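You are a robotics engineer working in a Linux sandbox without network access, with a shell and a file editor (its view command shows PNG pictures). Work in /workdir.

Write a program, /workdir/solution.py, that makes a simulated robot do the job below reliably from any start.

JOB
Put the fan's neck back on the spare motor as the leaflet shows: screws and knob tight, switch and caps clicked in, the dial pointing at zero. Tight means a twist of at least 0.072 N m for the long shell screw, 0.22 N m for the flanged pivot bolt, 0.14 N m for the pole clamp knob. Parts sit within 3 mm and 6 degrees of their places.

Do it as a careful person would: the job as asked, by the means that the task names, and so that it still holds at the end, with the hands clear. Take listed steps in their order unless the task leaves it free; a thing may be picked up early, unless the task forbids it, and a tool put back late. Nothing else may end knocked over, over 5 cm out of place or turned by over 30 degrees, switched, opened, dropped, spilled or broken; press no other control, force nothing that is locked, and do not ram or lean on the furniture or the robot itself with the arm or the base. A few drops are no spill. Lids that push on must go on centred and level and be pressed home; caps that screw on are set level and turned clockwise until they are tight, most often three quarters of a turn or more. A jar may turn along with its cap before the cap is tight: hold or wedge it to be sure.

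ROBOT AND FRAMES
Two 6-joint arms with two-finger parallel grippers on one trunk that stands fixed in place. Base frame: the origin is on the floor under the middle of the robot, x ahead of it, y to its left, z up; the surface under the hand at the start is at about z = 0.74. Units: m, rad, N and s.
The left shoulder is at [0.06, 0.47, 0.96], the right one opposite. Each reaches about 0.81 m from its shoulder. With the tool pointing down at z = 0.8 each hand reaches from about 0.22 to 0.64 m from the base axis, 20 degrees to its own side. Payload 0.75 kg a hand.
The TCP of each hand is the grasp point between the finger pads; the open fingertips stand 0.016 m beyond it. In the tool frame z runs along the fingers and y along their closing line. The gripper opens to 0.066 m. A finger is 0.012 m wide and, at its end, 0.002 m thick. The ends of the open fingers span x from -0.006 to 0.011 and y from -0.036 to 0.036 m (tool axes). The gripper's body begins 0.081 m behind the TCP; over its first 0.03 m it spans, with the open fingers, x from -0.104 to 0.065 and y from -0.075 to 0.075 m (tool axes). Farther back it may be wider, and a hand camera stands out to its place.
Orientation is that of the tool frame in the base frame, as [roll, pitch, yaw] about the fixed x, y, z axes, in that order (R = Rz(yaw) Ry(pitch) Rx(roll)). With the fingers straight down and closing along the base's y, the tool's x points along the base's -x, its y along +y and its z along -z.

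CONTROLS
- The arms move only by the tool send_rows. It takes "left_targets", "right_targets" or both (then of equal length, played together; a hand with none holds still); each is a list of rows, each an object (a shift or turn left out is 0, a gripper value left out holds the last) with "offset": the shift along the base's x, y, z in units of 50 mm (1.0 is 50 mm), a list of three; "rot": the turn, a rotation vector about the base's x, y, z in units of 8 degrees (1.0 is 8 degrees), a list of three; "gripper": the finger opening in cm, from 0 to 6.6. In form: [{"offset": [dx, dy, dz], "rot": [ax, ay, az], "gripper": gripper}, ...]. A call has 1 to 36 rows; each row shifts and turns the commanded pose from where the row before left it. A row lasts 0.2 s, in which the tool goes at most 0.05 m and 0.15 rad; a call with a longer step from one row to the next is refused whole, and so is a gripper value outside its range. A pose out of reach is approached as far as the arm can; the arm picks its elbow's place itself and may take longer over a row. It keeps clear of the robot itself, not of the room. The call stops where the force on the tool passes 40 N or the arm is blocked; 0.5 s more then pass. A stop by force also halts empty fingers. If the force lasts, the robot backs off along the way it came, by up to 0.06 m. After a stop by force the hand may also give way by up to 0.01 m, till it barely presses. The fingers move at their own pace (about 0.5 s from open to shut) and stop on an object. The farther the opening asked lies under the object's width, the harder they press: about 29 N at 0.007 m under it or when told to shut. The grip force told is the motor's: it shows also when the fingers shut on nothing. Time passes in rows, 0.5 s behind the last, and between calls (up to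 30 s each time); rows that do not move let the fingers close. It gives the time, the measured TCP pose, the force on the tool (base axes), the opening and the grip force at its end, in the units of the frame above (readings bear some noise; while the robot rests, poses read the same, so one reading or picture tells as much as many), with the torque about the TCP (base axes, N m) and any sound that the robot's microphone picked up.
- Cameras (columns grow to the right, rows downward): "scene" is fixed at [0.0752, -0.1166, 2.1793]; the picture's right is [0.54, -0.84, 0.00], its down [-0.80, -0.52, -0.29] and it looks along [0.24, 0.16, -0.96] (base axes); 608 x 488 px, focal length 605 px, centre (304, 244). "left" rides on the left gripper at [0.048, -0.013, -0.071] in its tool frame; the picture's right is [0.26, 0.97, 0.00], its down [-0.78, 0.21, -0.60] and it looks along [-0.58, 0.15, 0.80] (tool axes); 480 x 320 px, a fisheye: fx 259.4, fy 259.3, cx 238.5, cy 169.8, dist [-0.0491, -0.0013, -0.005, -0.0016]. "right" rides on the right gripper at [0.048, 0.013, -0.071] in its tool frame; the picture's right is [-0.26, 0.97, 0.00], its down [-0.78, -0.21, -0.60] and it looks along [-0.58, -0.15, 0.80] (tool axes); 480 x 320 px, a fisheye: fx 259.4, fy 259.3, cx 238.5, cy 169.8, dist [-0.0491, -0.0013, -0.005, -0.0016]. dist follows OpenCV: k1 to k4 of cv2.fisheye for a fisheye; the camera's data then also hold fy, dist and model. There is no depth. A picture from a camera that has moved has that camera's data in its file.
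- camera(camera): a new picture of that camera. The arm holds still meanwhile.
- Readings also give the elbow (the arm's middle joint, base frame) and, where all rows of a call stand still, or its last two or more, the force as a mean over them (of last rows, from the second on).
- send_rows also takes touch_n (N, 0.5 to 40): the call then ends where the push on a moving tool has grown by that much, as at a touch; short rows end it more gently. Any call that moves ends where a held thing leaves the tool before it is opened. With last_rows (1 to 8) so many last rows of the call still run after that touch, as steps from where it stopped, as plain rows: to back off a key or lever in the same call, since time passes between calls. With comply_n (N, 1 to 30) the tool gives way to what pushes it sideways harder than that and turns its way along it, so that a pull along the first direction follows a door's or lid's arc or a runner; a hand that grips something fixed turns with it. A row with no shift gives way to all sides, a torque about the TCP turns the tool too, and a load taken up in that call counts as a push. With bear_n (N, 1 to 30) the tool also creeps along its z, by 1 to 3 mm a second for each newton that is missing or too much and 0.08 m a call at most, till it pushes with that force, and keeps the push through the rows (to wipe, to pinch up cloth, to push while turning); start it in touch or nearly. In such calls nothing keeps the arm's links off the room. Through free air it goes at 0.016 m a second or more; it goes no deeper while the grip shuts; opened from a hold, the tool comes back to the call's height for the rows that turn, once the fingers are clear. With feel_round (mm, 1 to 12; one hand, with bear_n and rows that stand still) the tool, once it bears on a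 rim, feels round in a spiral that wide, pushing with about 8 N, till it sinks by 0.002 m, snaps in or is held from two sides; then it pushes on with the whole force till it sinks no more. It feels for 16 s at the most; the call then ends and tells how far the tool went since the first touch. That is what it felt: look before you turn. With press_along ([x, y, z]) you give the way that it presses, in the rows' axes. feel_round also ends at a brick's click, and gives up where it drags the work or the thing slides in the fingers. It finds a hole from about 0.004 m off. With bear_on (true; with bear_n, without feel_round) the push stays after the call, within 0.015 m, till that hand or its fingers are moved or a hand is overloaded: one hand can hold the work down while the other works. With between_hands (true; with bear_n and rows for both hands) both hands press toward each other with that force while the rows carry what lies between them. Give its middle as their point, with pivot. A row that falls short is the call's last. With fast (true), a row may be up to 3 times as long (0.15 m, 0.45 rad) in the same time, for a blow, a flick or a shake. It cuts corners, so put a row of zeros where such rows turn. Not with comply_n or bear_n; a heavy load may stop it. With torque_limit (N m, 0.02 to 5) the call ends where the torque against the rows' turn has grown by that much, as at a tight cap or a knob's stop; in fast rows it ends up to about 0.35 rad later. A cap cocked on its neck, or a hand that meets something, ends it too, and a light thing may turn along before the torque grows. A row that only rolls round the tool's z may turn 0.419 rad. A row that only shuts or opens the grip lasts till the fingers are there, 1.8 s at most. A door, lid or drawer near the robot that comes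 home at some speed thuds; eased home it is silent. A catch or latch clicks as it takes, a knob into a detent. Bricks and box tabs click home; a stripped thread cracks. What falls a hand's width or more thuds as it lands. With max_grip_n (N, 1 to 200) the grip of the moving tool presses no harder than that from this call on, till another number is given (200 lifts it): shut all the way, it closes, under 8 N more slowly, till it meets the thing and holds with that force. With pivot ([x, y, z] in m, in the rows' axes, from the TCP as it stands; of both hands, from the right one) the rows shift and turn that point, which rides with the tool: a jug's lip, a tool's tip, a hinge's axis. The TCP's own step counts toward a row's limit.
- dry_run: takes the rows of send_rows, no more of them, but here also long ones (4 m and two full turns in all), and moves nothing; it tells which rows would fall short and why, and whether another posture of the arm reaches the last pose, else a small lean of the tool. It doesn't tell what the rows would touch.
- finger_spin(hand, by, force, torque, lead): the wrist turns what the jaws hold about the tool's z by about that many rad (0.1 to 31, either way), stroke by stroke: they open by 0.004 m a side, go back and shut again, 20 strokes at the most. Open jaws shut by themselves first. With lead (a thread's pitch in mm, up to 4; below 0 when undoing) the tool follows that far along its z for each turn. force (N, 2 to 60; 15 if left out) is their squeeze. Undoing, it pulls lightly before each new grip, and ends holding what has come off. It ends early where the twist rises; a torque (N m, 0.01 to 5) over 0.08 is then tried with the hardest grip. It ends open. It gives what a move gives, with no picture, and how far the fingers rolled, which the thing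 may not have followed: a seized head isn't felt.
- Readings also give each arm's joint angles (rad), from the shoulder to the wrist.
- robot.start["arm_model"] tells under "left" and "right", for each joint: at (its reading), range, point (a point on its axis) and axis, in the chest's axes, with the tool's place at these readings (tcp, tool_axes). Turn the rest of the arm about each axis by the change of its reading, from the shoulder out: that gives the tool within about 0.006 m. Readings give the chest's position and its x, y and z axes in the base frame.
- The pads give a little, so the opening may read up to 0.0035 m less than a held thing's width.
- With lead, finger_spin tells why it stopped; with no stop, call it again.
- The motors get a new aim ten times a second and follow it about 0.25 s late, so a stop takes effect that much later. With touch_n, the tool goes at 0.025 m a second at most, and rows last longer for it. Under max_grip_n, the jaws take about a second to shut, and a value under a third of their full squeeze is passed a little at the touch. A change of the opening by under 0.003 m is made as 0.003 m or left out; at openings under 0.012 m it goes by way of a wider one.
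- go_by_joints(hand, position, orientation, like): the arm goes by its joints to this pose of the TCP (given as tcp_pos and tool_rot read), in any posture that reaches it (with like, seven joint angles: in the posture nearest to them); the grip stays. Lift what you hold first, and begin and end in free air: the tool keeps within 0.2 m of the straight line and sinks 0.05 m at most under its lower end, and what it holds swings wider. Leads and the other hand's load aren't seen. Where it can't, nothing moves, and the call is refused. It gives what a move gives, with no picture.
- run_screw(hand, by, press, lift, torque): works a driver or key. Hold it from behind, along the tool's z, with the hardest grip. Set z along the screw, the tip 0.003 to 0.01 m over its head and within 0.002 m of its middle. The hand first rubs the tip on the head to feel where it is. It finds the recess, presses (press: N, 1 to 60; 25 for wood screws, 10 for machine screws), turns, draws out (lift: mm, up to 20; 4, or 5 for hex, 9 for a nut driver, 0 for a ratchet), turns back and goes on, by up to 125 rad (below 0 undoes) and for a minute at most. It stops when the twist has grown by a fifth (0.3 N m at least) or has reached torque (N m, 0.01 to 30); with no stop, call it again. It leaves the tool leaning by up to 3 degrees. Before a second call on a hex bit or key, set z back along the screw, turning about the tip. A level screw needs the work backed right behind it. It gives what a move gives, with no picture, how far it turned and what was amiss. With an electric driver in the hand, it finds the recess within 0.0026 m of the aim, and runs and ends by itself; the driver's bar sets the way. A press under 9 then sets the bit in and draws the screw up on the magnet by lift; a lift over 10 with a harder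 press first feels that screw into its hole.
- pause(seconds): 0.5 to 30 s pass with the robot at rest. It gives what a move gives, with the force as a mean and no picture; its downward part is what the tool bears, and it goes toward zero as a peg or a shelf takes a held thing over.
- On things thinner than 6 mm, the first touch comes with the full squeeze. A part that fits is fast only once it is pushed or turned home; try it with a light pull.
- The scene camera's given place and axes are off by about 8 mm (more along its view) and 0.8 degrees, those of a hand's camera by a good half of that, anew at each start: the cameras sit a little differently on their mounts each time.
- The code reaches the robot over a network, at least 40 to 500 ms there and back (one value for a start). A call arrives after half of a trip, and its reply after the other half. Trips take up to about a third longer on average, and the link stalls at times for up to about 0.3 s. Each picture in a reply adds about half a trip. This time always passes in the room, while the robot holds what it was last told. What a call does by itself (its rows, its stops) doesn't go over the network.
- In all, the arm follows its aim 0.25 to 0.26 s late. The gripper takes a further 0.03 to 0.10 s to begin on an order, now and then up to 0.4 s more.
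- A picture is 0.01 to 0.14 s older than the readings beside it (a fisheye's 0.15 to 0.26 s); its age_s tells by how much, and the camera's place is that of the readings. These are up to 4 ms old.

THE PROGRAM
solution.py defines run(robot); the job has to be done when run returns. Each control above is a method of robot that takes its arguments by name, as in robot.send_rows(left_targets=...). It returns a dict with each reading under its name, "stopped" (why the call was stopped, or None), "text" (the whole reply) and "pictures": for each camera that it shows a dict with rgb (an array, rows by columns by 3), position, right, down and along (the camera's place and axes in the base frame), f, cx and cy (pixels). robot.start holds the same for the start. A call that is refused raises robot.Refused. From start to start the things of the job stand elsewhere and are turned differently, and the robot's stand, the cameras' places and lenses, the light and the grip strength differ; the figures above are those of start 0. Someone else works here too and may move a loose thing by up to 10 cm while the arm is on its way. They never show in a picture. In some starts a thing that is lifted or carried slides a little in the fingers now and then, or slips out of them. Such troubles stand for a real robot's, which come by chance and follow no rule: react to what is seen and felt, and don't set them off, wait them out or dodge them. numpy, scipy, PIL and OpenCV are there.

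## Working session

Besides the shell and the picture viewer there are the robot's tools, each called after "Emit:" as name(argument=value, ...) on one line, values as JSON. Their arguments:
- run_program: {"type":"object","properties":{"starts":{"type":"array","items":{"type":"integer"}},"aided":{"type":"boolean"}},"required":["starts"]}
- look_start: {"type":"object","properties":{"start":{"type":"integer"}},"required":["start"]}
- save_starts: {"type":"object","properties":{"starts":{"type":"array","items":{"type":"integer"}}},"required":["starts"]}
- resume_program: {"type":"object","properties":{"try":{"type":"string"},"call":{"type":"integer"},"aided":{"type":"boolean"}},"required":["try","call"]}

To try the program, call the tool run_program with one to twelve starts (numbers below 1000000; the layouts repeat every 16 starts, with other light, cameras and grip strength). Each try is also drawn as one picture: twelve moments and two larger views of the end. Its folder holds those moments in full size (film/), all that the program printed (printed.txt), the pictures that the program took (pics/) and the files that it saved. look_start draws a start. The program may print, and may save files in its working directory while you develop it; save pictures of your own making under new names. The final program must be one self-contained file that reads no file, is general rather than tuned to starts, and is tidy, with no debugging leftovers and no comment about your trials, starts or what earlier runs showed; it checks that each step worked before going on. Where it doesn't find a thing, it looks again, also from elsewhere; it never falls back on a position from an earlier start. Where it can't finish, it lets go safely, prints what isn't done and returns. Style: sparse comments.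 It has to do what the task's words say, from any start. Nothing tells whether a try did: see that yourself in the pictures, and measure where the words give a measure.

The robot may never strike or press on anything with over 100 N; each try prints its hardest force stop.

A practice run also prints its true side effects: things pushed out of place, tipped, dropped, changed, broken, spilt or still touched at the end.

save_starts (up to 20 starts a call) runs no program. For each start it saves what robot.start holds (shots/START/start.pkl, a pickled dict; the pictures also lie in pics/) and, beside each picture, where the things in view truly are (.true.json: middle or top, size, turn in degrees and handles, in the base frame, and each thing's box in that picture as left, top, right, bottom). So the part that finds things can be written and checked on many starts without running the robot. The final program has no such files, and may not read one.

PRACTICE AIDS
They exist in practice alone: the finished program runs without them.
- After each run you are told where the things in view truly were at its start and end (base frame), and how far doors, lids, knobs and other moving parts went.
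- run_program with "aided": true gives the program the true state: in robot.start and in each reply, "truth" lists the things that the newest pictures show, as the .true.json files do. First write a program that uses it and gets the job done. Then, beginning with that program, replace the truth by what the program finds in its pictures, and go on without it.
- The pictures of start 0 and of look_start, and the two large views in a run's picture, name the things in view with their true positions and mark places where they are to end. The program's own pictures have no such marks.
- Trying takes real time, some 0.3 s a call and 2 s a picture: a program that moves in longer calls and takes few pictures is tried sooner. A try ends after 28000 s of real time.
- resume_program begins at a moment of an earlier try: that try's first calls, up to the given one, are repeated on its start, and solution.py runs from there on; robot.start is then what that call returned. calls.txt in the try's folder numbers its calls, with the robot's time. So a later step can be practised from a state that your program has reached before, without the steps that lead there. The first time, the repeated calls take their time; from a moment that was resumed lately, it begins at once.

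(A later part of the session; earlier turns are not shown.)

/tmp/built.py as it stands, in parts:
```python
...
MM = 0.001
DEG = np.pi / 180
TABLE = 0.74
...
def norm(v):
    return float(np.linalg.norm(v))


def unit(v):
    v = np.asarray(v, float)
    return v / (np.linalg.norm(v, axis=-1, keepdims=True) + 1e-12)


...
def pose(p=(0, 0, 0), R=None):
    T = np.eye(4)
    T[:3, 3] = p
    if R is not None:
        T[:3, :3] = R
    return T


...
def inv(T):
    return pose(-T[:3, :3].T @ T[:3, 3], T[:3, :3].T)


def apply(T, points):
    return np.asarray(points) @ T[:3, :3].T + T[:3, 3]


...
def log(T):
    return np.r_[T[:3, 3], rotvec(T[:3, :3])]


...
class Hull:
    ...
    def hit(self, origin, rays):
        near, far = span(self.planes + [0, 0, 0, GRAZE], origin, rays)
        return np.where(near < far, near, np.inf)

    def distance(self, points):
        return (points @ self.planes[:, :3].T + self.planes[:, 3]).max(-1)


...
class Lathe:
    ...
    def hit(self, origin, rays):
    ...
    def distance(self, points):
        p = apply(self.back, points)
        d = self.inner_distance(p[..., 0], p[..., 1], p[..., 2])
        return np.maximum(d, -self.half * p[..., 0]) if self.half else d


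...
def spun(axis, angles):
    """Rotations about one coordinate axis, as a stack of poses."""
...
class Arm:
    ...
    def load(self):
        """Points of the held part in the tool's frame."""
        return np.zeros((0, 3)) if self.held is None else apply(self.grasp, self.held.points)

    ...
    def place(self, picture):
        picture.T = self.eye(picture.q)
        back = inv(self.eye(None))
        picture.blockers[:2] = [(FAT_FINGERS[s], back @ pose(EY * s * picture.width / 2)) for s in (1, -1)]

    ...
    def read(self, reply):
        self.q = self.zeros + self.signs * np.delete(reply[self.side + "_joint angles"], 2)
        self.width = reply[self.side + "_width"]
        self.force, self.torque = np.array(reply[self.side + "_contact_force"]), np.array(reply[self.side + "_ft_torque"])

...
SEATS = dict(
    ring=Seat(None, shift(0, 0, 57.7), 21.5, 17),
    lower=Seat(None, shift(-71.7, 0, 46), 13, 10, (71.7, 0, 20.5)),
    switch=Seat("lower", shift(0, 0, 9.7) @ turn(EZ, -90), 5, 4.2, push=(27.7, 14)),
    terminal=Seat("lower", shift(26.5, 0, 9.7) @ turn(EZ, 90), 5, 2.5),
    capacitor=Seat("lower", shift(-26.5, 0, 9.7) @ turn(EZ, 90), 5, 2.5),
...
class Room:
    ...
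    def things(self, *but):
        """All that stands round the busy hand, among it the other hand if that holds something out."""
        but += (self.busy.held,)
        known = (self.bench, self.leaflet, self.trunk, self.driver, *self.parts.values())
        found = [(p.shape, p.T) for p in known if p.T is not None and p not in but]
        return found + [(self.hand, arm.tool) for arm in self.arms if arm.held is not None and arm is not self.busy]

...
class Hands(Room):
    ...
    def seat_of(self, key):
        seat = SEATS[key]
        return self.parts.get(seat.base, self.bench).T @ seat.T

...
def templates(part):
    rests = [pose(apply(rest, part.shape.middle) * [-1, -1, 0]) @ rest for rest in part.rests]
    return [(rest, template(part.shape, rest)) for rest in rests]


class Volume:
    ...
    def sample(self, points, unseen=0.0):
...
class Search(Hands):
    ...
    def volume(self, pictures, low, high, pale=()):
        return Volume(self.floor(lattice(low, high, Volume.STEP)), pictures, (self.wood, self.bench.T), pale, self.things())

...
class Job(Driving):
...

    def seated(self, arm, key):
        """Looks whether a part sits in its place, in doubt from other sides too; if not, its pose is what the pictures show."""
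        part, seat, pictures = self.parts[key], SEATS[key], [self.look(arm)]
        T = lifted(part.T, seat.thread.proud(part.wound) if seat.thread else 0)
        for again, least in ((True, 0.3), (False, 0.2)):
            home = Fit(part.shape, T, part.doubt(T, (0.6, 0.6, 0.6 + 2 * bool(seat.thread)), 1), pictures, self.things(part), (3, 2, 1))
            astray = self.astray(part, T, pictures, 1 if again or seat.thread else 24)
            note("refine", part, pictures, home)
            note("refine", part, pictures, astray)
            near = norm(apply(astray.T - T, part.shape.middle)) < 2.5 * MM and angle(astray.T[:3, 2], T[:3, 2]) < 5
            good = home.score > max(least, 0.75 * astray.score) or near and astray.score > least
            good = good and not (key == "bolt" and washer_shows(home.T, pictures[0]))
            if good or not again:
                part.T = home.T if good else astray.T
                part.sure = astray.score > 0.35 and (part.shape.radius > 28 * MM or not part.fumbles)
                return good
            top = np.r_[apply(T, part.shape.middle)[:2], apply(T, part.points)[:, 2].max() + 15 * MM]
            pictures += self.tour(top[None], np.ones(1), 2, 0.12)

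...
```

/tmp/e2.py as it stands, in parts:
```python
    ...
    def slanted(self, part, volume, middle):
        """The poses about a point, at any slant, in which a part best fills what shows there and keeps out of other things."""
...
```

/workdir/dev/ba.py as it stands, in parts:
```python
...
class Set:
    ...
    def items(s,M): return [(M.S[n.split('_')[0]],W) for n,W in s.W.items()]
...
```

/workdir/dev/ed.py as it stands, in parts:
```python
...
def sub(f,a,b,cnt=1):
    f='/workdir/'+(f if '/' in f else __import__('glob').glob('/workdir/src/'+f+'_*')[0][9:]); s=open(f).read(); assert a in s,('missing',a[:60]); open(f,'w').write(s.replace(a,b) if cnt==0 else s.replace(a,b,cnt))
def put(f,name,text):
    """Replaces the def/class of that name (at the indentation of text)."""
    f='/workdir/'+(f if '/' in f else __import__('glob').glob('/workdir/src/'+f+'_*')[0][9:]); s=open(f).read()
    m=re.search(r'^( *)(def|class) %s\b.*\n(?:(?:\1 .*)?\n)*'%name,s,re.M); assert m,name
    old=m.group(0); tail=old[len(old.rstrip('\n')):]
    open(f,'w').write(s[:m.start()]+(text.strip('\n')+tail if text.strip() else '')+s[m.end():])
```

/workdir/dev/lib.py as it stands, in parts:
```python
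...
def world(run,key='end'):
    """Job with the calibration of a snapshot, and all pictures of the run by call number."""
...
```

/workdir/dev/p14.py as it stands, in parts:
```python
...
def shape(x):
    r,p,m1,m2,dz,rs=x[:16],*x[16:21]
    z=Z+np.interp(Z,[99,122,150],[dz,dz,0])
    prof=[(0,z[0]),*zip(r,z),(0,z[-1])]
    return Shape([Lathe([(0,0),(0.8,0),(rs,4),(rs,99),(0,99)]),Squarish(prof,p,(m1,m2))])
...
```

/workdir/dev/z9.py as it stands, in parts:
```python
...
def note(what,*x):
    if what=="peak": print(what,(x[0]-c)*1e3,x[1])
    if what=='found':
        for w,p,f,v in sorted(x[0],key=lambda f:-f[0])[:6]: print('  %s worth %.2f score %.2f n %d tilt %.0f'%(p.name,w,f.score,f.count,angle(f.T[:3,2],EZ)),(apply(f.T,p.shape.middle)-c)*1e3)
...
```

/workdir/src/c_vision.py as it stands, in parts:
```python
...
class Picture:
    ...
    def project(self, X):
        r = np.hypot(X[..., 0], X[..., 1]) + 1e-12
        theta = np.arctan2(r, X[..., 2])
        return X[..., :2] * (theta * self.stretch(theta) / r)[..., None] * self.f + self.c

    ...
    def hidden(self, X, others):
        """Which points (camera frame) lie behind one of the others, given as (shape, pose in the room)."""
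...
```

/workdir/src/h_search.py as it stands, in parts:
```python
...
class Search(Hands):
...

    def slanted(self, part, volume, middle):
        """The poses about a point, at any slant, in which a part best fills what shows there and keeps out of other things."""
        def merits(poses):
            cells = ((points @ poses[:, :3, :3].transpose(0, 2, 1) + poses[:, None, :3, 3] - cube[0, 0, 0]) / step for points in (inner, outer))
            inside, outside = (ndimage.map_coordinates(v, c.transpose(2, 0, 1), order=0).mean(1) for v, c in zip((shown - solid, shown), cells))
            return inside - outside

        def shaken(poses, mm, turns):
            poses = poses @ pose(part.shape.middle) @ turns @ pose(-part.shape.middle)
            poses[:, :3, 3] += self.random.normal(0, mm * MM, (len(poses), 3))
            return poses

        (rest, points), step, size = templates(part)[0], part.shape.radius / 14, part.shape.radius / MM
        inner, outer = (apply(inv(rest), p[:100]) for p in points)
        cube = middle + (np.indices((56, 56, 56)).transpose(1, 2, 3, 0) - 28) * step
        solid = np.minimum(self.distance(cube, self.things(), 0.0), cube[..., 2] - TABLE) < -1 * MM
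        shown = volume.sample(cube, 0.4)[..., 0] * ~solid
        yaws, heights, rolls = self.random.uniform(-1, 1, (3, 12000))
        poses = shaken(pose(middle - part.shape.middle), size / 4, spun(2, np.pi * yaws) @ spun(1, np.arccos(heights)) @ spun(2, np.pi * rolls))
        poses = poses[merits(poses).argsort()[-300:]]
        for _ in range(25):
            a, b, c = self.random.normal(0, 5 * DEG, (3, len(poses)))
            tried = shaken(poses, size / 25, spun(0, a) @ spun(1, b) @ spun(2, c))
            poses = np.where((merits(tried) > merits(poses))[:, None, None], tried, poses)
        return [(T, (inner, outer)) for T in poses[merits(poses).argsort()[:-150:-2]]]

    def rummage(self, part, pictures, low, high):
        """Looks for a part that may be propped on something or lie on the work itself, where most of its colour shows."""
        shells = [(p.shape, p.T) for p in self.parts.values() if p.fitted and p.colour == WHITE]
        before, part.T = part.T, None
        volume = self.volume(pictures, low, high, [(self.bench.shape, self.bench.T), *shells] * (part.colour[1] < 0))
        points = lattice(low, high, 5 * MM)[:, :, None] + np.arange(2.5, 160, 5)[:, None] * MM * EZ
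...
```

```bash
cd /workdir; cat src/d_arm.py src/i_driver.py | tail -c +28900; cat src/f_room.py
```

```text
.1 * MM, 0.6 * MM + 0.1 * proud)
            arm.nudge(np.zeros(6), relax=True)
        arm.grip(0)
        note("stroke", arm, TIP)
        return arm.width > EMPTY

    def unhook(self, arm, T, thread):
        """Stirs a screw that has caught on the rim of its thread, till it sinks out of the fingers' reach."""
        for tries in range(10):
            if not self.pinch_head(arm, pose(peck(2 * tries) / 2 + EZ * (thread.proud(0) + 4 * MM)) @ T, thread, 0):
                break
            with contextlib.suppress(Trouble):
                arm.roll(SWING)
            arm.grip(thread.opening)
            arm.roll(arm.joints(T)[5] - arm.q[5])
        arm.grip(thread.opening)

    def turn_head(self, arm, part, thread):
        """One stroke of the fingers, which may slip off; tells whether a screw is about snug, or a knob tight."""
        begun, left, tight = arm.q[5], 2 * np.pi * (thread.turns - 0.2 - part.wound), False
        with contextlib.suppress(Trouble):
            if thread.head or left > 2 * SWING:
                arm.roll(np.clip(left, 0.1, 2 * SWING))
            else:
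                tight = self.wind(arm, TIP, SWING + 0.1, 1.15 * thread.torque)
        part.wound += (arm.q[5] - begun) / (2 * np.pi)
        return part.wound > thread.turns - 0.4 if thread.head else tight

    def twirl(self, key):
        """Runs a fastener in with the fingers. What they leave of a screw's turns falls to the screwdriver."""
        part, thread, empty = self.parts[key], SEATS[key].thread, 0
        note("snapshot", "turn_" + key)
        arm, T = self.stance(apply(self.seat_of(key), EZ * thread.level), hover=22 * MM, roll=-SWING)
        self.go(arm, lifted(T, 22 * MM), thread.opening)
        self.check_seat(arm, key)
        part.T = self.seat_of(key)
        T = pose(apply(part.T, EZ * thread.level) - apply(T, TIP)) @ T
        if part.slender:
            self.unhook(arm, T, thread)
        for strokes_left in range(19, -1, -1):
            felt = self.pinch_head(arm, lifted(T, -empty * MM), thread, thread.proud(part.wound))
            empty = 0 if felt else empty + 1
            done = felt and self.turn_head(arm, part, thread)
            if done or empty > 3 or not strokes_left:
                break
            arm.grip(thread.opening)
            if thread.flanged:
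                arm.rise(4 * MM, TIP)
            if felt:
                arm.roll(arm.joints(T)[5] - arm.q[5])
        arm.nudge(np.zeros(6), relax=True)
        self.withdraw(arm)
        if not (part.wound or thread.flanged and self.seated(arm, key)):
            part.T, part.fitted = None, False
            raise Trouble(f"the {part.name} isn't in its hole")
        if not (done or thread.head):
            raise Trouble(f"the {part.name} doesn't get tight")
        return True


# ---------------------------------------------------------------- finding a way

FAR = 40 * MM
# The joints' way straight up from a place.
RISE = np.array([0, -1, 0, 0, 1, 0])


def lattice(low, high, step):
    """Points on the table, rows along x and columns along y."""
    x, y = np.meshgrid(np.arange(low[0], high[0], step), np.arange(low[1], high[1], step), indexing="ij")
    return np.stack([x, y, np.full(x.shape, TABLE)], -1)


Take = collections.namedtuple("Take", "cost arm grip tool opening", defaults=[None] * 4)


class Room:
    """What stands where, and which moves keep clear of it."""

    def __init__(self, robot):
        self.robot = robot
        self.arms = [Arm(robot, "left"), Arm(robot, "right")]
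        fixtures = cradle_shape() + stands_shape()
        self.wood = fixtures + Shape([box(*TOP, (-20, 0))])
        self.bench = Thing(fixtures + motor_shape() + surroundings_shape())
        self.leaflet = Thing(leaflet_shape())
        self.trunk = Thing(Shape([box((-150, 182), 1260, (700, 832))]), np.eye(4))
        self.parts = make_parts()
        self.driver = Part("screwdriver", driver_shape(), 4, BLACK, pinch(109, 27), (87,))
        self.hand, self.busy = hand_shape(), self.arms[0]
        self.random = np.random.default_rng(0)

    def things(self, *but):
        """All that stands round the busy hand, among it the other hand if that holds something out."""
        but += (self.busy.held,)
        known = (self.bench, self.leaflet, self.trunk, self.driver, *self.parts.values())
        found = [(p.shape, p.T) for p in known if p.T is not None and p not in but]
        return found + [(self.hand, arm.tool) for arm in self.arms if arm.held is not None and arm is not self.busy]

    def free_arms(self):
        return [arm for arm in self.arms if arm.held is None]

    def distance(self, points, things, limit=FAR):
        """From points to the nearest of the things, up to a limit."""
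        flat = points.reshape(-1, 3)
        out = np.full(len(flat), limit)
        for shape, T in things:
            ids = np.flatnonzero(((flat - apply(T, shape.middle)) ** 2).sum(1) < (shape.radius + limit) ** 2)
            local = apply(inv(T), flat[ids])
            close = (local.max(0, initial=-9) > shape.lows - limit) & (local.min(0, initial=9) < shape.highs + limit)
            for i in np.flatnonzero(close.all(1)):
                near = ((local > shape.lows[i] - limit) & (local < shape.highs[i] + limit)).all(1)
                if near.any():
                    out[ids[near]] = np.minimum(out[ids[near]], shape.solids[i].distance(local[near]))
        return out.reshape(points.shape[:-1])

    def clearance(self, arm, q, opening, things, load=None, enough=10 * MM):
        """The least room to spare around the hand, the forearm and a load, for a stack of joint values."""
        elbow, wrist, tool = (arm.base(arm.errors) @ T for T in arm.chain(q + arm.errors[6:12]))
        local = HAND[:, :3] + HAND[:, 3:4] * EY * (np.zeros(len(q)) + opening)[:, None, None]
        local[..., 1] *= -np.sign(arm.shoulder[1])
        needs = HAND[:, 4]
        if load is not None:
            local, needs = np.concatenate([local, np.tile(load, (len(q), 1, 1))], 1), np.r_[needs, np.zeros(len(load))]
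        points = local @ tool[:, :3, :3].transpose(0, 2, 1) + tool[:, None, :3, 3]
        forearm = wrist[:, None, :3, 3] + np.linspace(0, 0.7, 7)[:, None] * (elbow - wrist)[:, None, :3, 3]
        points, needs = np.concatenate([points, forearm], 1), np.r_[needs, np.linspace(41, 52, 7) * MM]
        spare = np.minimum((points[..., 2] - TABLE - needs + 4 * np.maximum(points[..., 2] - TABLE - needs, 0)).min(1), enough)
        for group in (needs < 11 * MM, needs >= 11 * MM):
            gaps = self.distance(points[:, group], things, needs[group].max() + enough) - needs[group]
            spare = np.minimum(spare, gaps.min(1))
        return spare

    def effort(self, arm, tools, openings, things, sloping=14, least=0.0):
        """A cost for each tool pose; infinite where the hand can't come down to it or its jaws slope too much."""
        cost = np.full(len(tools), np.inf)
        tilt, slope = np.arccos(np.clip(-tools[:, 2, 2], -1, 1)) / DEG, np.abs(tools[:, 2, 1]) / (sloping * DEG)
        ids = np.flatnonzero((tilt < 63) & (slope < 1))
        q, above = arm.joints(tools[ids]), arm.joints(lifted(tools[ids], 35 * MM))
        stretch = np.maximum(arm.stretch(q), arm.stretch(above))
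        cost[ids] = ((tilt[ids] / 32) ** 2 + 5 * slope[ids] ** 2 + 0.03 * q[:, 5] ** 2 + np.exp((0.2 - q[:, 4]) / 0.12)
                     + 2 * np.exp((stretch - REACH) / (8 * MM)))
        ok = arm.allows(q) & arm.allows(above) & (np.abs(q[:, 5]) < 2.9) & (stretch < REACH - 3 * MM)
        for joints, weight in ((q, 0.6), (above, 0.4)):
            if ok.any():
                spare = self.clearance(arm, joints[ok], (np.zeros(len(tools)) + openings)[ids[ok]], things, enough=5 * MM)
                cost[ids[ok]] += weight * (1 - spare / (5 * MM)) ** 2 + np.minimum(spare / MM, 0) ** 2
                ok[ok] = spare >= least
        cost[ids[~ok]] = np.inf
        return cost

    def grip_costs(self, part, poses, things, seated=False):
        """For each arm and each of a part's grips the least cost over equivalent poses, and the tool pose that has it."""
        tools, openings = np.concatenate(poses[:, None] @ part.grips), np.tile(part.widths, len(poses)) + (4 if seated else 9) * MM
        cost = np.array([self.effort(arm, tools, openings, things) for arm in self.arms]) + part.misgivings(tools)
        if seated and part.slender:
            cost += [arm.unsteadiness(arm.joints(tools)) for arm in self.arms]
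        cost = cost.reshape(2, len(poses), -1)
        return cost.min(1) + part.dislikes / 2, tools[cost.argmin(1) * len(part.grips) + range(len(part.grips))]

    def snatch_costs(self, arm, part, pads, grips, changes, things):
        """Costs, tool poses and openings for grips that are skewed, sloped, pitched and shifted by shares of what they bear."""
        skews, slopes, widths = changes[:, 0] * part.askews[grips] * DEG, changes[:, 1] * 30 * DEG, part.widths[grips]
        headings, aslant = np.arctan2(pads[:, 1, 1], pads[:, 0, 1]), np.arccos(np.cos(skews) * np.cos(slopes))
        tools = spun(2, headings + skews) @ spun(1, slopes) @ spun(2, -headings) @ pads @ spun(1, changes[:, 2] * 6 * DEG)
        tools[:, :3, 3] = pads[:, :3, 3] + (tools[:, :3, 0] * changes[:, 3:4] + tools[:, :3, 2] * changes[:, 4:]) * widths[:, None] / 4
        tools, openings = tools @ pose(-PAD), np.minimum((widths + 14 * MM * np.sin(aslant)) / np.cos(aslant) + 7 * MM, WIDEST)
        cost = self.effort(arm, tools, openings, [*things, (part.shape, part.T)], 32, -15 * MM)
        ok = np.isfinite(cost)
        cost += part.dislikes[grips] + part.misgivings(tools) + (skews / 0.45) ** 2 + 2 * (changes[:, 3:] ** 2).sum(1)
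        cost[ok] += (5 * MM / part.bite(tools[ok], widths[ok])) ** 2
        ok = cost < cost.min() + 5
        if ok.any():
            cost[ok] += np.minimum((self.clearance(arm, arm.joints(tools[ok]), widths[ok], things, enough=1 * MM) / MM - 1) ** 2, 5)
        return cost, tools, openings

    def snatch(self, part, things, rounds=9):
        """The cheapest way found to take a part, be it askew or off its middle, which will do for moving it to a better place."""
        pads, best = (part.T @ part.turns)[:, None] @ part.grips @ pose(PAD), Take(25)
        upright = np.argwhere((pads[..., 2, 2] < -0.4) & (np.abs(pads[..., 2, 1]) < 0.14 + np.abs(pads[..., 2, 1]).min(0)))
        for arm in sorted(self.free_arms(), key=lambda arm: norm(arm.shoulder - part.T[:3, 3])) if len(upright) else ():
            picks, changes = upright[:0], np.zeros((0, 5))
            for tries in range(rounds):
                if best.cost < 1.5 + 0.4 * tries:
                    break
                varied = np.repeat(changes, 20, 0) + self.random.normal(0, 0.12, (20 * len(changes), 5))
                picks = np.vstack([np.repeat(picks, 20, 0), self.random.choice(upright, 1500 if len(picks) or not tries else 20000)])
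                changes = np.vstack([np.clip(varied, -1, 1), self.random.uniform(-1, 1, (len(picks) - len(varied), 5)) ** (1 if tries else 3)])
                cost, tools, openings = self.snatch_costs(arm, part, pads[tuple(picks.T)], picks[:, 1], changes, things)
                if cost.min() < best.cost:
                    best = Take(cost.min(), arm, *(values[cost.argmin()] for values in (picks[:, 1], tools, openings)))
                kept = cost.argsort()[:min(np.isfinite(cost).sum(), 25)]
                picks, changes = picks[kept], changes[kept]
        return best if best.arm else Take(np.inf)

    def stops(self, part, seats, things, sides=(0, 0.07, -0.07, 0.22, -0.2)):
        """Ways to set a part down at roomy places: the equivalent poses, their grips' costs, and the cost from there to a seat."""
        front = apply(self.bench.T, EX * TOP[0][0] * MM)[0]
        points = lattice((max(front + 0.05, 0.26), -0.36), (0.48, 0.55), 0.01).reshape(-1, 3)
        room = self.distance(points + np.array([3, 60])[:, None, None] * MM * EZ, things, part.shape.radius + 32 * MM).min(0)
        stays = [(stay, 5 * abs(stay[2, 2] - part.resting(stay)[2, 2])) for stay in part.stays]
        if not any(part.same_side_up(part.T, stay) for stay in part.stays):
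            stays.append((part.resting(part.T), 2))
        stops, dislikes = [], []
        for side in sides:
            spot = points[(5 * room - np.hypot(points[:, 0] - 0.32, points[:, 1] - side)).argmax()]
            room = room - (np.linalg.norm(points - spot, axis=1) < 0.045)
            for stay, dislike in stays:
                for yaw in np.arange(0, 360 / (part.fold if abs(stay[2, 2]) > 0.99 else 1), 45):
                    T = turn(EZ, yaw) @ stay
                    stops.append(pose(spot - apply(T, part.shape.middle) * [1, 1, 0]) @ T @ part.turns)
                    dislikes.append(1 + dislike)
        there = np.array([self.grip_costs(part, poses, things)[0] for poses in stops])
        onward = self.grip_costs(part, seats, self.things(part), seated=True)[0]
        for _ in range(3):
            remaining = (there + onward).min((1, 2)) + dislikes
            onward = np.minimum(onward, (there + remaining[:, None, None]).min(0))
        return np.array(stops), there, remaining

    def route(self, part, seats):
        """How to take a part on its cheapest way to a seat, and the stops if it has to be set down between."""
        things, stops = self.things(part), None
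        first, tools = self.grip_costs(part, part.T @ part.turns, things)
        total = first + self.grip_costs(part, seats, things, seated=True)[0]
        if total.min() > 1.5:
            stops = _, there, remaining = self.stops(part, seats, things)
            via = first + (there + remaining[:, None, None]).min(0)
            moved = remaining[[part.same_side_up(part.T, T) for T in stops[0][:, 0]]].min() + 2
            if moved < min(via.min(), total.min()):
                take = self.snatch(part, things)
                if take.cost + moved < min(via.min(), total.min()):
                    return take, stops
            total, stops = (via, stops) if via.min() < total.min() else (total, None)
        side, grip = np.unravel_index(total.argmin(), total.shape)
        return Take(first[side, grip] if np.isfinite(total.min()) else np.inf, self.arms[side], grip,
                    tools[side, grip], part.widths[grip] + 7 * MM), stops

    def way(self, arm, goal, width):
        """A path to joint values over and round whatever stands between."""
        load, things = arm.load, self.things()
        ends = self.clearance(arm, np.array([arm.q, goal]), width, things, load, 25 * MM)
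        ways = []
        for swing, rise in itertools.product((0, 0.3, -0.3), (0, 0.06, 0.12, 0.2, 0.3, 0.45, 0.6)):
            stops = [arm.q, *(np.clip(q + rise * (RISE + swing * np.eye(6)[0]), *arm.limits) for q in (arm.q, goal) if rise), goal]
            path = sum((arm.paced(a, b) for a, b in zip(stops, stops[1:])), [])
            fine = np.vstack([np.linspace(a, b, 2, endpoint=False) for a, b in zip([arm.q, *path], path)])
            gone = np.r_[0, np.cumsum(np.abs(np.diff(fine, axis=0)) @ [0.5, 0.5, 0.35, 0.2, 0.2, 0.1])]
            wanted = np.minimum(np.minimum(ends[0] + gone / 5, ends[1] + (gone[-1] - gone) / 5), 25 * MM) - 3 * MM
            spare = self.clearance(arm, fine, width, things, load, 25 * MM)
            if spare.min() > min(ends.min(), 0) - 3 * MM:
                if (spare > wanted).all():
                    return path
                ways.append(((spare - wanted / 2).min() + spare.min(), path))
        if not ways:
            raise Trouble("there is no clear way")
        return max(ways, key=lambda way: way[0])[1]

    def travel(self, arm, goal, opening=None):
        self.busy = arm
        if opening is not None and opening < arm.width - 8 * MM:
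            arm.grip(opening)
        arm.follow(self.way(arm, goal, max(arm.width, opening or 0)), opening, free=False)
        arm.nudge(np.zeros(6))
```

```bash
cd /workdir/dev; export OMP_NUM_THREADS=1 OPENBLAS_NUM_THREADS=1; (python z14.py 1017 1040; cp ../v/z9.png ../v/z14.png) & python z9.py 043_start206 terminal switch 238 275 | tail -22; wait
```

```text
9 pics; truth [0.476, 0.07, 0.756] 116 138.0 in bench [-34. -60.  16.]
peak [15.   5.  11.5] 0.2318291170111002
peak [-80.   85.   31.5] 0.016035674589537943
  switch worth 1.12 score 0.30 n 950 tilt 56 [ 4.06 16.84 16.78]
  switch worth 1.09 score 0.28 n 969 tilt 45 [14.08 -4.37 19.07]
  switch worth 1.07 score 0.30 n 900 tilt 55 [ 4.05 16.78 16.66]
  switch worth 1.00 score 0.28 n 970 tilt 45 [13.99 -4.41 19.18]
  switch worth 0.99 score 0.28 n 951 tilt 46 [14.03 -4.39 19.01]
  switch worth 0.76 score 0.27 n 911 tilt 130 [ 3.25  2.83 -0.78]
-> None 15.1s
   guess [15.    5.   14.75] tilt 0 az 0
   guess [15.    2.5  14.75] tilt 0 az 0
   guess [17.5   5.   14.75] tilt 0 az 0
   guess [17.5   5.   14.75] tilt 0 az 0
   guess [14.98 19.98  7.45] tilt 90 az 90
   guess [ 25.  -10.   -1.8] tilt 90 az -60
   guess [ 2.5  17.48  7.45] tilt 90 az 150
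   guess [30.  12.5 -1.8] tilt 90 az 30
   guess [ 25.  -15.   -1.8] tilt 90 az -60
   guess [  5.  -15.   -1.8] tilt 90 az -120
peak [-6.99  0.51  6.5 ] 0.11538040835065692
peak [ -1.99 -14.49 -18.5 ] 0.014591308827245845
  washer worth 1.74 score 0.50 n 163 tilt 68 [-1.15  2.45 -6.72]
  washer worth 1.65 score 0.41 n 313 tilt 109 [-2.52  2.83 -5.27]
  washer worth 1.56 score 0.46 n 192 tilt 67 [-0.96  2.73 -6.33]
  washer worth 1.55 score 0.45 n 177 tilt 68 [-1.18  2.6  -6.47]
  washer worth 1.55 score 0.43 n 204 tilt 68 [-0.98  2.5  -6.87]
7 13.649764060974121 True False
route 7.411918316420433 left True (np.float64(19.300268755374837), np.float64(2.653798895915268), np.float64(0.034529996991174226))
```

View /workdir/v/z14.png

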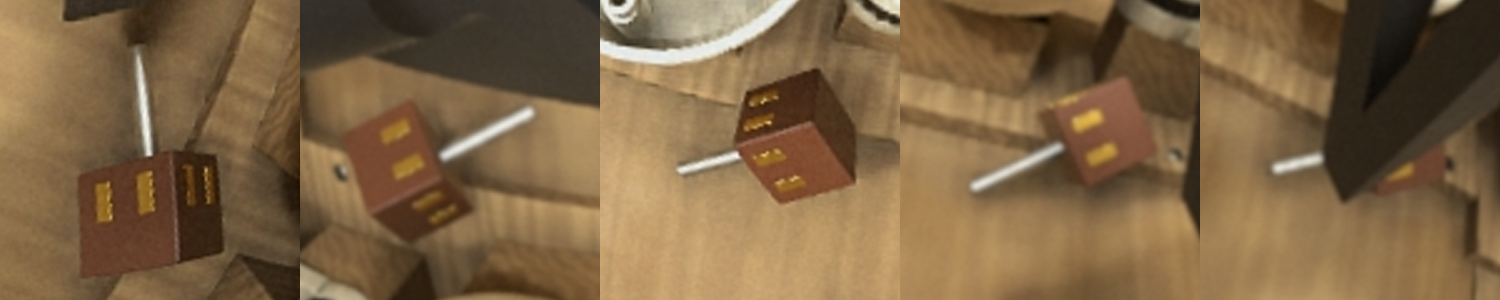

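View /workdir/v/z9.png

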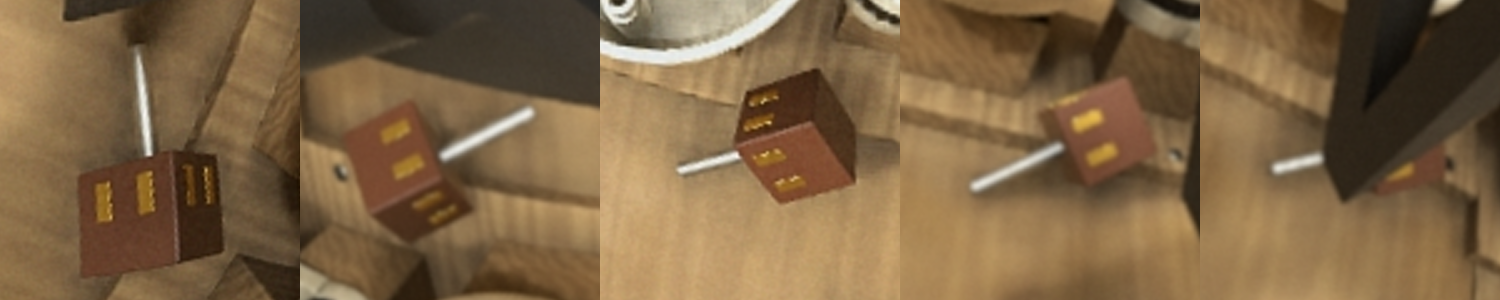

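```bash
cd /workdir/dev; export OMP_NUM_THREADS=1 OPENBLAS_NUM_THREADS=1; cat ed.py; cat > /tmp/e1.py <<'EOF'
from ed import *
put('h','slanted','''    def slanted(self, part, volume, middle):
        """Distinct poses about a point, at any slant, in which a part rests on something and best fills what shows there."""
        def merits(poses):
            cells = ((p @ poses[:, :3, :3].transpose(0, 2, 1) + poses[:, None, :3, 3] - cube[0, 0, 0]) / step for p in (inner, outer, skin))
            inside, outside, gaps = (ndimage.map_coordinates(v, c.transpose(2, 0, 1), order=0) for v, c in zip((shown, shown, room), cells))
            return inside.mean(1) - outside.mean(1) - np.maximum(np.abs(gaps.min(1)) - step / 2, 0) / (30 * MM)

        def shaken(poses, mm, turns):
            poses = poses @ pose(part.shape.middle) @ turns @ pose(-part.shape.middle)
            poses[:, :3, 3] += self.random.normal(0, mm * MM, (len(poses), 3))
            return poses

        (rest, points), step, size = templates(part)[0], part.shape.radius / 14, part.shape.radius / MM
        inner, outer, skin = *(apply(inv(rest), p[:100]) for p in points), part.points[::1 + len(part.points) // 150]
        cube = middle + (np.indices((64, 64, 64)).transpose(1, 2, 3, 0) - 32) * step
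        room = np.minimum(self.distance(cube, self.things(), 10 * MM), cube[..., 2] - TABLE)
        shown = volume.sample(cube, 0.4)[..., 0] * (room > -1 * MM)
        yaws, heights, rolls = self.random.uniform(-1, 1, (3, 1500))
        poses = shaken(pose(middle - part.shape.middle), size / 4, spun(2, np.pi * yaws) @ spun(1, np.arccos(heights)) @ spun(2, np.pi * rolls))
        scores = merits(poses)
        for spread_ in np.linspace(1, 0.3, 25):
            a, b, c = self.random.normal(0, 3 * DEG, (3, len(poses)))
            tried = shaken(poses, spread_ * size / 8, spun(0, a) @ spun(1, b) @ spun(2, c))
            new = merits(tried)
            poses[new > scores], scores = tried[new > scores], np.maximum(scores, new)
        for _ in range(60):
            T = poses[scores.argmax()]
            note("slant", T, scores.max())
            yield T, (inner, outer)
            scores[np.einsum("nij,mij->nm", poses[:, :3, :3], (T @ part.alike)[:, :3, :3]).max(1) > 1 + 2 * np.cos(14 * DEG)] -= 9
''')
EOF
PYTHONPATH=.:$PYTHONPATH python /tmp/e1.py; sed -i 's#/workdir/v/z9.png#/workdir/v/z14.png#' z14.py; (python z14.py 1017 1040 > /tmp/z14.txt) & python z9.py 043_start206 terminal switch 238 275 | grep -v guess | tail -12; wait; cat /tmp/z14.txt
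```

```text
import re
def sub(f,a,b,cnt=1):
    f='/workdir/'+(f if '/' in f else __import__('glob').glob('/workdir/src/'+f+'_*')[0][9:]); s=open(f).read(); assert a in s,('missing',a[:60]); open(f,'w').write(s.replace(a,b) if cnt==0 else s.replace(a,b,cnt))
def put(f,name,text):
    """Replaces the def/class of that name (at the indentation of text)."""
    f='/workdir/'+(f if '/' in f else __import__('glob').glob('/workdir/src/'+f+'_*')[0][9:]); s=open(f).read()
    m=re.search(r'^( *)(def|class) %s\b.*\n(?:(?:\1 .*)?\n)*'%name,s,re.M); assert m,name
    old=m.group(0); tail=old[len(old.rstrip('\n')):]
    open(f,'w').write(s[:m.start()]+(text.strip('\n')+tail if text.strip() else '')+s[m.end():])
9 pics; truth [0.476, 0.07, 0.756] 116 138.0 in bench [-34. -60.  16.]
peak [15.   5.  11.5] 0.2318291170111002
peak [-80.   85.   31.5] 0.016035674589537943
  switch worth 1.96 score 0.41 n 937 tilt 116 [ 0.83  0.45 -0.21]
  switch worth 1.06 score 0.28 n 939 tilt 45 [14.12 -4.37 18.97]
  switch worth 1.05 score 0.28 n 946 tilt 46 [14.02 -4.41 19.03]
  switch worth 1.02 score 0.31 n 899 tilt 124 [24.85 -1.88 -2.04]
  switch worth 0.94 score 0.27 n 946 tilt 45 [14.09 -4.36 19.  ]
  switch worth 0.93 score 0.26 n 935 tilt 45 [13.87 -4.36 19.29]
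-> (array([ 0.83,  0.45, -0.21]), np.float64(115.7267731537459), np.False_) 14.0s
route 3.63694707976406 right True (np.float64(36.31059032684186), np.float64(16.998983194488325), np.float64(0.04042303721535454)) 8.381204843521118
peak [-6.99  0.51  6.5 ] 0.11538040835065692
peak [ -1.99 -14.49 -18.5 ] 0.014591308827245845
  washer worth 1.61 score 0.46 n 178 tilt 102 [-3.63  2.63 -4.96]
  washer worth 1.56 score 0.41 n 231 tilt 71 [-1.55  2.4  -7.07]
  washer worth 1.51 score 0.43 n 245 tilt 103 [-2.94  1.65 -7.71]
  washer worth 1.47 score 0.41 n 247 tilt 69 [-1.09  1.97 -7.06]
  washer worth 1.44 score 0.42 n 224 tilt 110 [-1.46  2.43 -7.04]
7 8.871816396713257 True False
route 6.422971296941209 left True (np.float64(18.740011367638882), np.float64(0.7567687446937409), np.float64(0.03528214558745334))
```

View /workdir/v/z14.png

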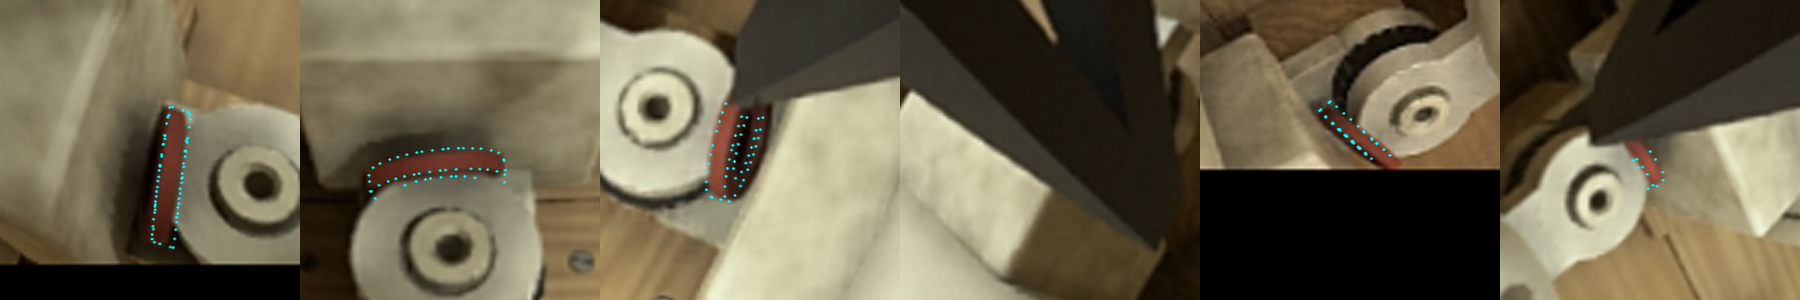

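```bash
cd /workdir/dev; export OMP_NUM_THREADS=1 OPENBLAS_NUM_THREADS=1; ls ../cases | tail -30; ls ../runs | grep -E "^04[1-4]" | tr '\n' ' '; cat replay.py | head -40; df -h /workdir | tail -1
```

```text
034_start71.pkl
034_start73.pkl
034_start74.pkl
034_start76.pkl
034_start78.pkl
034_start79.pkl
034_start80.pkl
034_start93.pkl
302.pkl
switch.pkl
041_start170 041_start171 041_start174 041_start175 041_start176 041_start177 041_start178 041_start179 041_start180 041_start188 041_start189 041_start229 042_start183 042_start184 042_start185 042_start186 042_start187 042_start190 042_start191 042_start192 042_start194 042_start195 042_start204 042_start220 043_start193 043_start198 043_start199 043_start202 043_start205 043_start206 043_start211 043_start222 043_start227 043_start236 043_start245 043_start252 044_start300 044_start301 044_start302 044_start303 044_start304 044_start305 044_start306 # replay.py RUN_startS : reruns the run's own program on its recorded replies; dumps the state at each check_grasp/seated/route to /workdir/cases/RUN.pkl
import sys,os,pickle,copy,numpy as np
run=sys.argv[1]; d='/workdir/runs/'+run; os.makedirs('/tmp/rp/'+run,exist_ok=True); os.makedirs('/workdir/cases',exist_ok=True); os.chdir('/tmp/rp/'+run)
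f=open(d+'/calls.pkl','rb')
class R:
    class Refused(Exception): pass
    def __init__(s): s.start=pickle.load(f)[3]; s.nx=pickle.load(f); s.warned=0
    def __getattr__(s,name):
        def call(**k):
            if s.nx is None: raise SystemExit('end')
            n,nm,kk,r=s.nx
            if nm!=name or nm=='go_by_joints' and np.abs(np.array(kk['position'])-k['position']).max()>.003:
                s.warned+=1; print('differs',n,name,nm)
                if s.warned>8: raise SystemExit('diverged')
                raise s.Refused('x')
            try: s.nx=pickle.load(f)
            except Exception: s.nx=None
            return r
        return call
G={'__name__':'sol'}; exec(compile(open(d+'/solution.py').read(),'sol','exec'),G); C=[]
G['crop']=lambda *a,**k:None; G['CFG']['limit']=1e9
def state(J):
    S=G['SPY']; return copy.deepcopy(dict(n=S.n,truth=S.truth,bench=J.bench.T,driver=J.driver.T,leaflet=J.leaflet.T,parts={k:(p.T,p.sure,p.fitted) for k,p in J.parts.items()},arms=[{k:getattr(a,k) for k in('errors','doubt','grasp','q','width','aim','way','lag')} for a in J.arms],held=[[k for k,p in dict(J.parts,driver=J.driver).items() if p is a.held] for a in J.arms]))
def wrap(name):
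    old=getattr(G['Job'],name)
    def new(J,*a,**k):
        c=state(J); c['what']=name; c['side']=getattr(a[0],'side',None); c['args']=[x for x in a if isinstance(x,(np.ndarray,str))]; c['name']=getattr(a[0],'name',None); C.append(c)
        r=old(J,*a,**k); c['after']=getattr(a[0],'grasp',None); c['result']=r if isinstance(r,(bool,np.bool_)) else None; return r
    setattr(G['Job'],name,new)
for n in('check_grasp','seated','route','refine'): wrap(n)
G['run'](R()); pickle.dump(C,open('/workdir/cases/'+run+'.pkl','wb')); os.remove('calls.pkl'); print(run,len(C),G['SPY'].n)
/dev/vda        252G   13G   69G  16% /
```

```bash
cd /workdir/dev; export OMP_NUM_THREADS=1 OPENBLAS_NUM_THREADS=1; cat > /tmp/e1.py <<'EOF'
from ed import *
sub('j','''    def seated(self, arm, key):''','''    def paleness(self, part, T, pictures):
        """How much blue light the pixels of a part at T show, beside the palest ones in their pictures."""
        (rest, (inner, _)), shares = templates(part)[0], []
        for picture in pictures:
            C = inv(picture.T) @ T
            rays = unit(apply(C @ inv(rest), inner))
            X = rays * np.minimum(part.shape.hit(inv(C)[:3, 3], rays @ C[:3, :3]), 1)[:, None]
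            uv, blue = picture.project(X), picture.rgb[..., 2]
            u, v = uv[picture.inside(uv) & ~picture.hidden(X, self.things(part))].round().astype(int).T
            shares += list(blue[v, u] / np.percentile(blue, 98))
        return np.median(shares) if len(shares) > 8 else 0

    def seated(self, arm, key):''')
EOF
PYTHONPATH=.:$PYTHONPATH python /tmp/e1.py; cat > z15.py <<'EOF'
from lib import *
import collections
keys=list(SEATS); R=collections.defaultdict(list)
for run in sys.argv[1:]:
    d='/workdir/runs/'+run; job,P=world(run); log=open(d+'/log.txt').read()
    for i,k in enumerate(keys[:-1]):
        if not os.path.exists(f'{d}/state_{keys[i+1]}.pkl'): break
        S=pickle.load(open(f'{d}/state_{keys[i+1]}.pkl','rb'))
        ns=[int(m) for m in re.findall(r'(?m)^(\d+) \d+s refine %s n'%job.parts[k].name,log)]; ns=[n for n in ns if n<=S['n'] and n in P]
        if not ns or not S['parts'][k][2]: continue
        for kk,v in S['parts'].items(): job.parts[kk].T,job.parts[kk].sure,job.parts[kk].fitted=v
        for a,x in zip(job.arms,S['arms']): a.__dict__.update(x); a.held=None
        p=P[ns[-1]]; p.arm.place(p)
        if norm(p.T[:3,3]-job.seat_of(k)[:3,3])>0.16: continue
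        R[k,'in'].append(job.paleness(job.parts[k],job.seat_of(k),[p]))
        for kk in keys[i+1:]:
            if SEATS[kk].base and not job.parts[SEATS[kk].base].fitted or kk in('switch','terminal','capacitor','sleeve') and job.parts['upper'].fitted: continue
            if kk in('washer',) and not job.parts['lower'].fitted: continue
            v=job.paleness(job.parts[kk],job.seat_of(kk),[p])
            if v: R[kk,'out'].append(v)
for k in keys:
    for w in('in','out'):
        if R[k,w]: print(k,w,len(R[k,w]),np.percentile(R[k,w],[0,10,50,90,100]))
EOF
python z15.py $(ls ../runs | grep ^043) 2>&1 | tail -40
```

```text
ring in 6 [0.1  0.11 0.12 0.16 0.18]
lower in 5 [0.54 0.61 0.73 0.77 0.77]
lower out 6 [0.15 0.25 0.36 0.4  0.42]
switch in 2 [0. 0. 0. 0. 0.]
switch out 5 [0.8  0.81 0.84 0.95 0.99]
terminal in 12 [0.09 0.11 0.16 0.3  0.44]
capacitor in 12 [0.1  0.14 0.16 0.19 0.25]
capacitor out 17 [0.32 0.71 0.74 0.82 0.86]
sleeve in 12 [0.11 0.14 0.16 0.18 0.19]
sleeve out 19 [0.45 0.61 0.71 0.86 0.93]
upper in 2 [0.93 0.93 0.94 0.95 0.95]
upper out 41 [0.31 0.37 0.45 0.61 0.65]
screw1 in 10 [0.36 0.41 0.45 0.56 0.57]
screw2 in 8 [0.56 0.62 0.68 0.83 0.89]
screw2 out 9 [0.52 0.58 0.66 0.81 1.01]
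washer in 12 [0.12 0.14 0.21 0.26 0.29]
washer out 51 [0.43 0.77 0.83 1.02 1.18]
bolt out 69 [0.14 0.28 0.76 0.89 1.08]
bush in 3 [0. 0. 0. 0. 0.]
bush out 32 [0.19 0.38 0.5  0.77 0.89]
cap out 69 [0.14 0.22 0.64 0.78 0.93]
knob in 12 [0.04 0.08 0.13 0.19 0.24]
knob out 16 [0.17 0.41 0.47 0.58 0.6 ]
dial out 33 [0.44 0.62 0.84 0.95 0.98]
```

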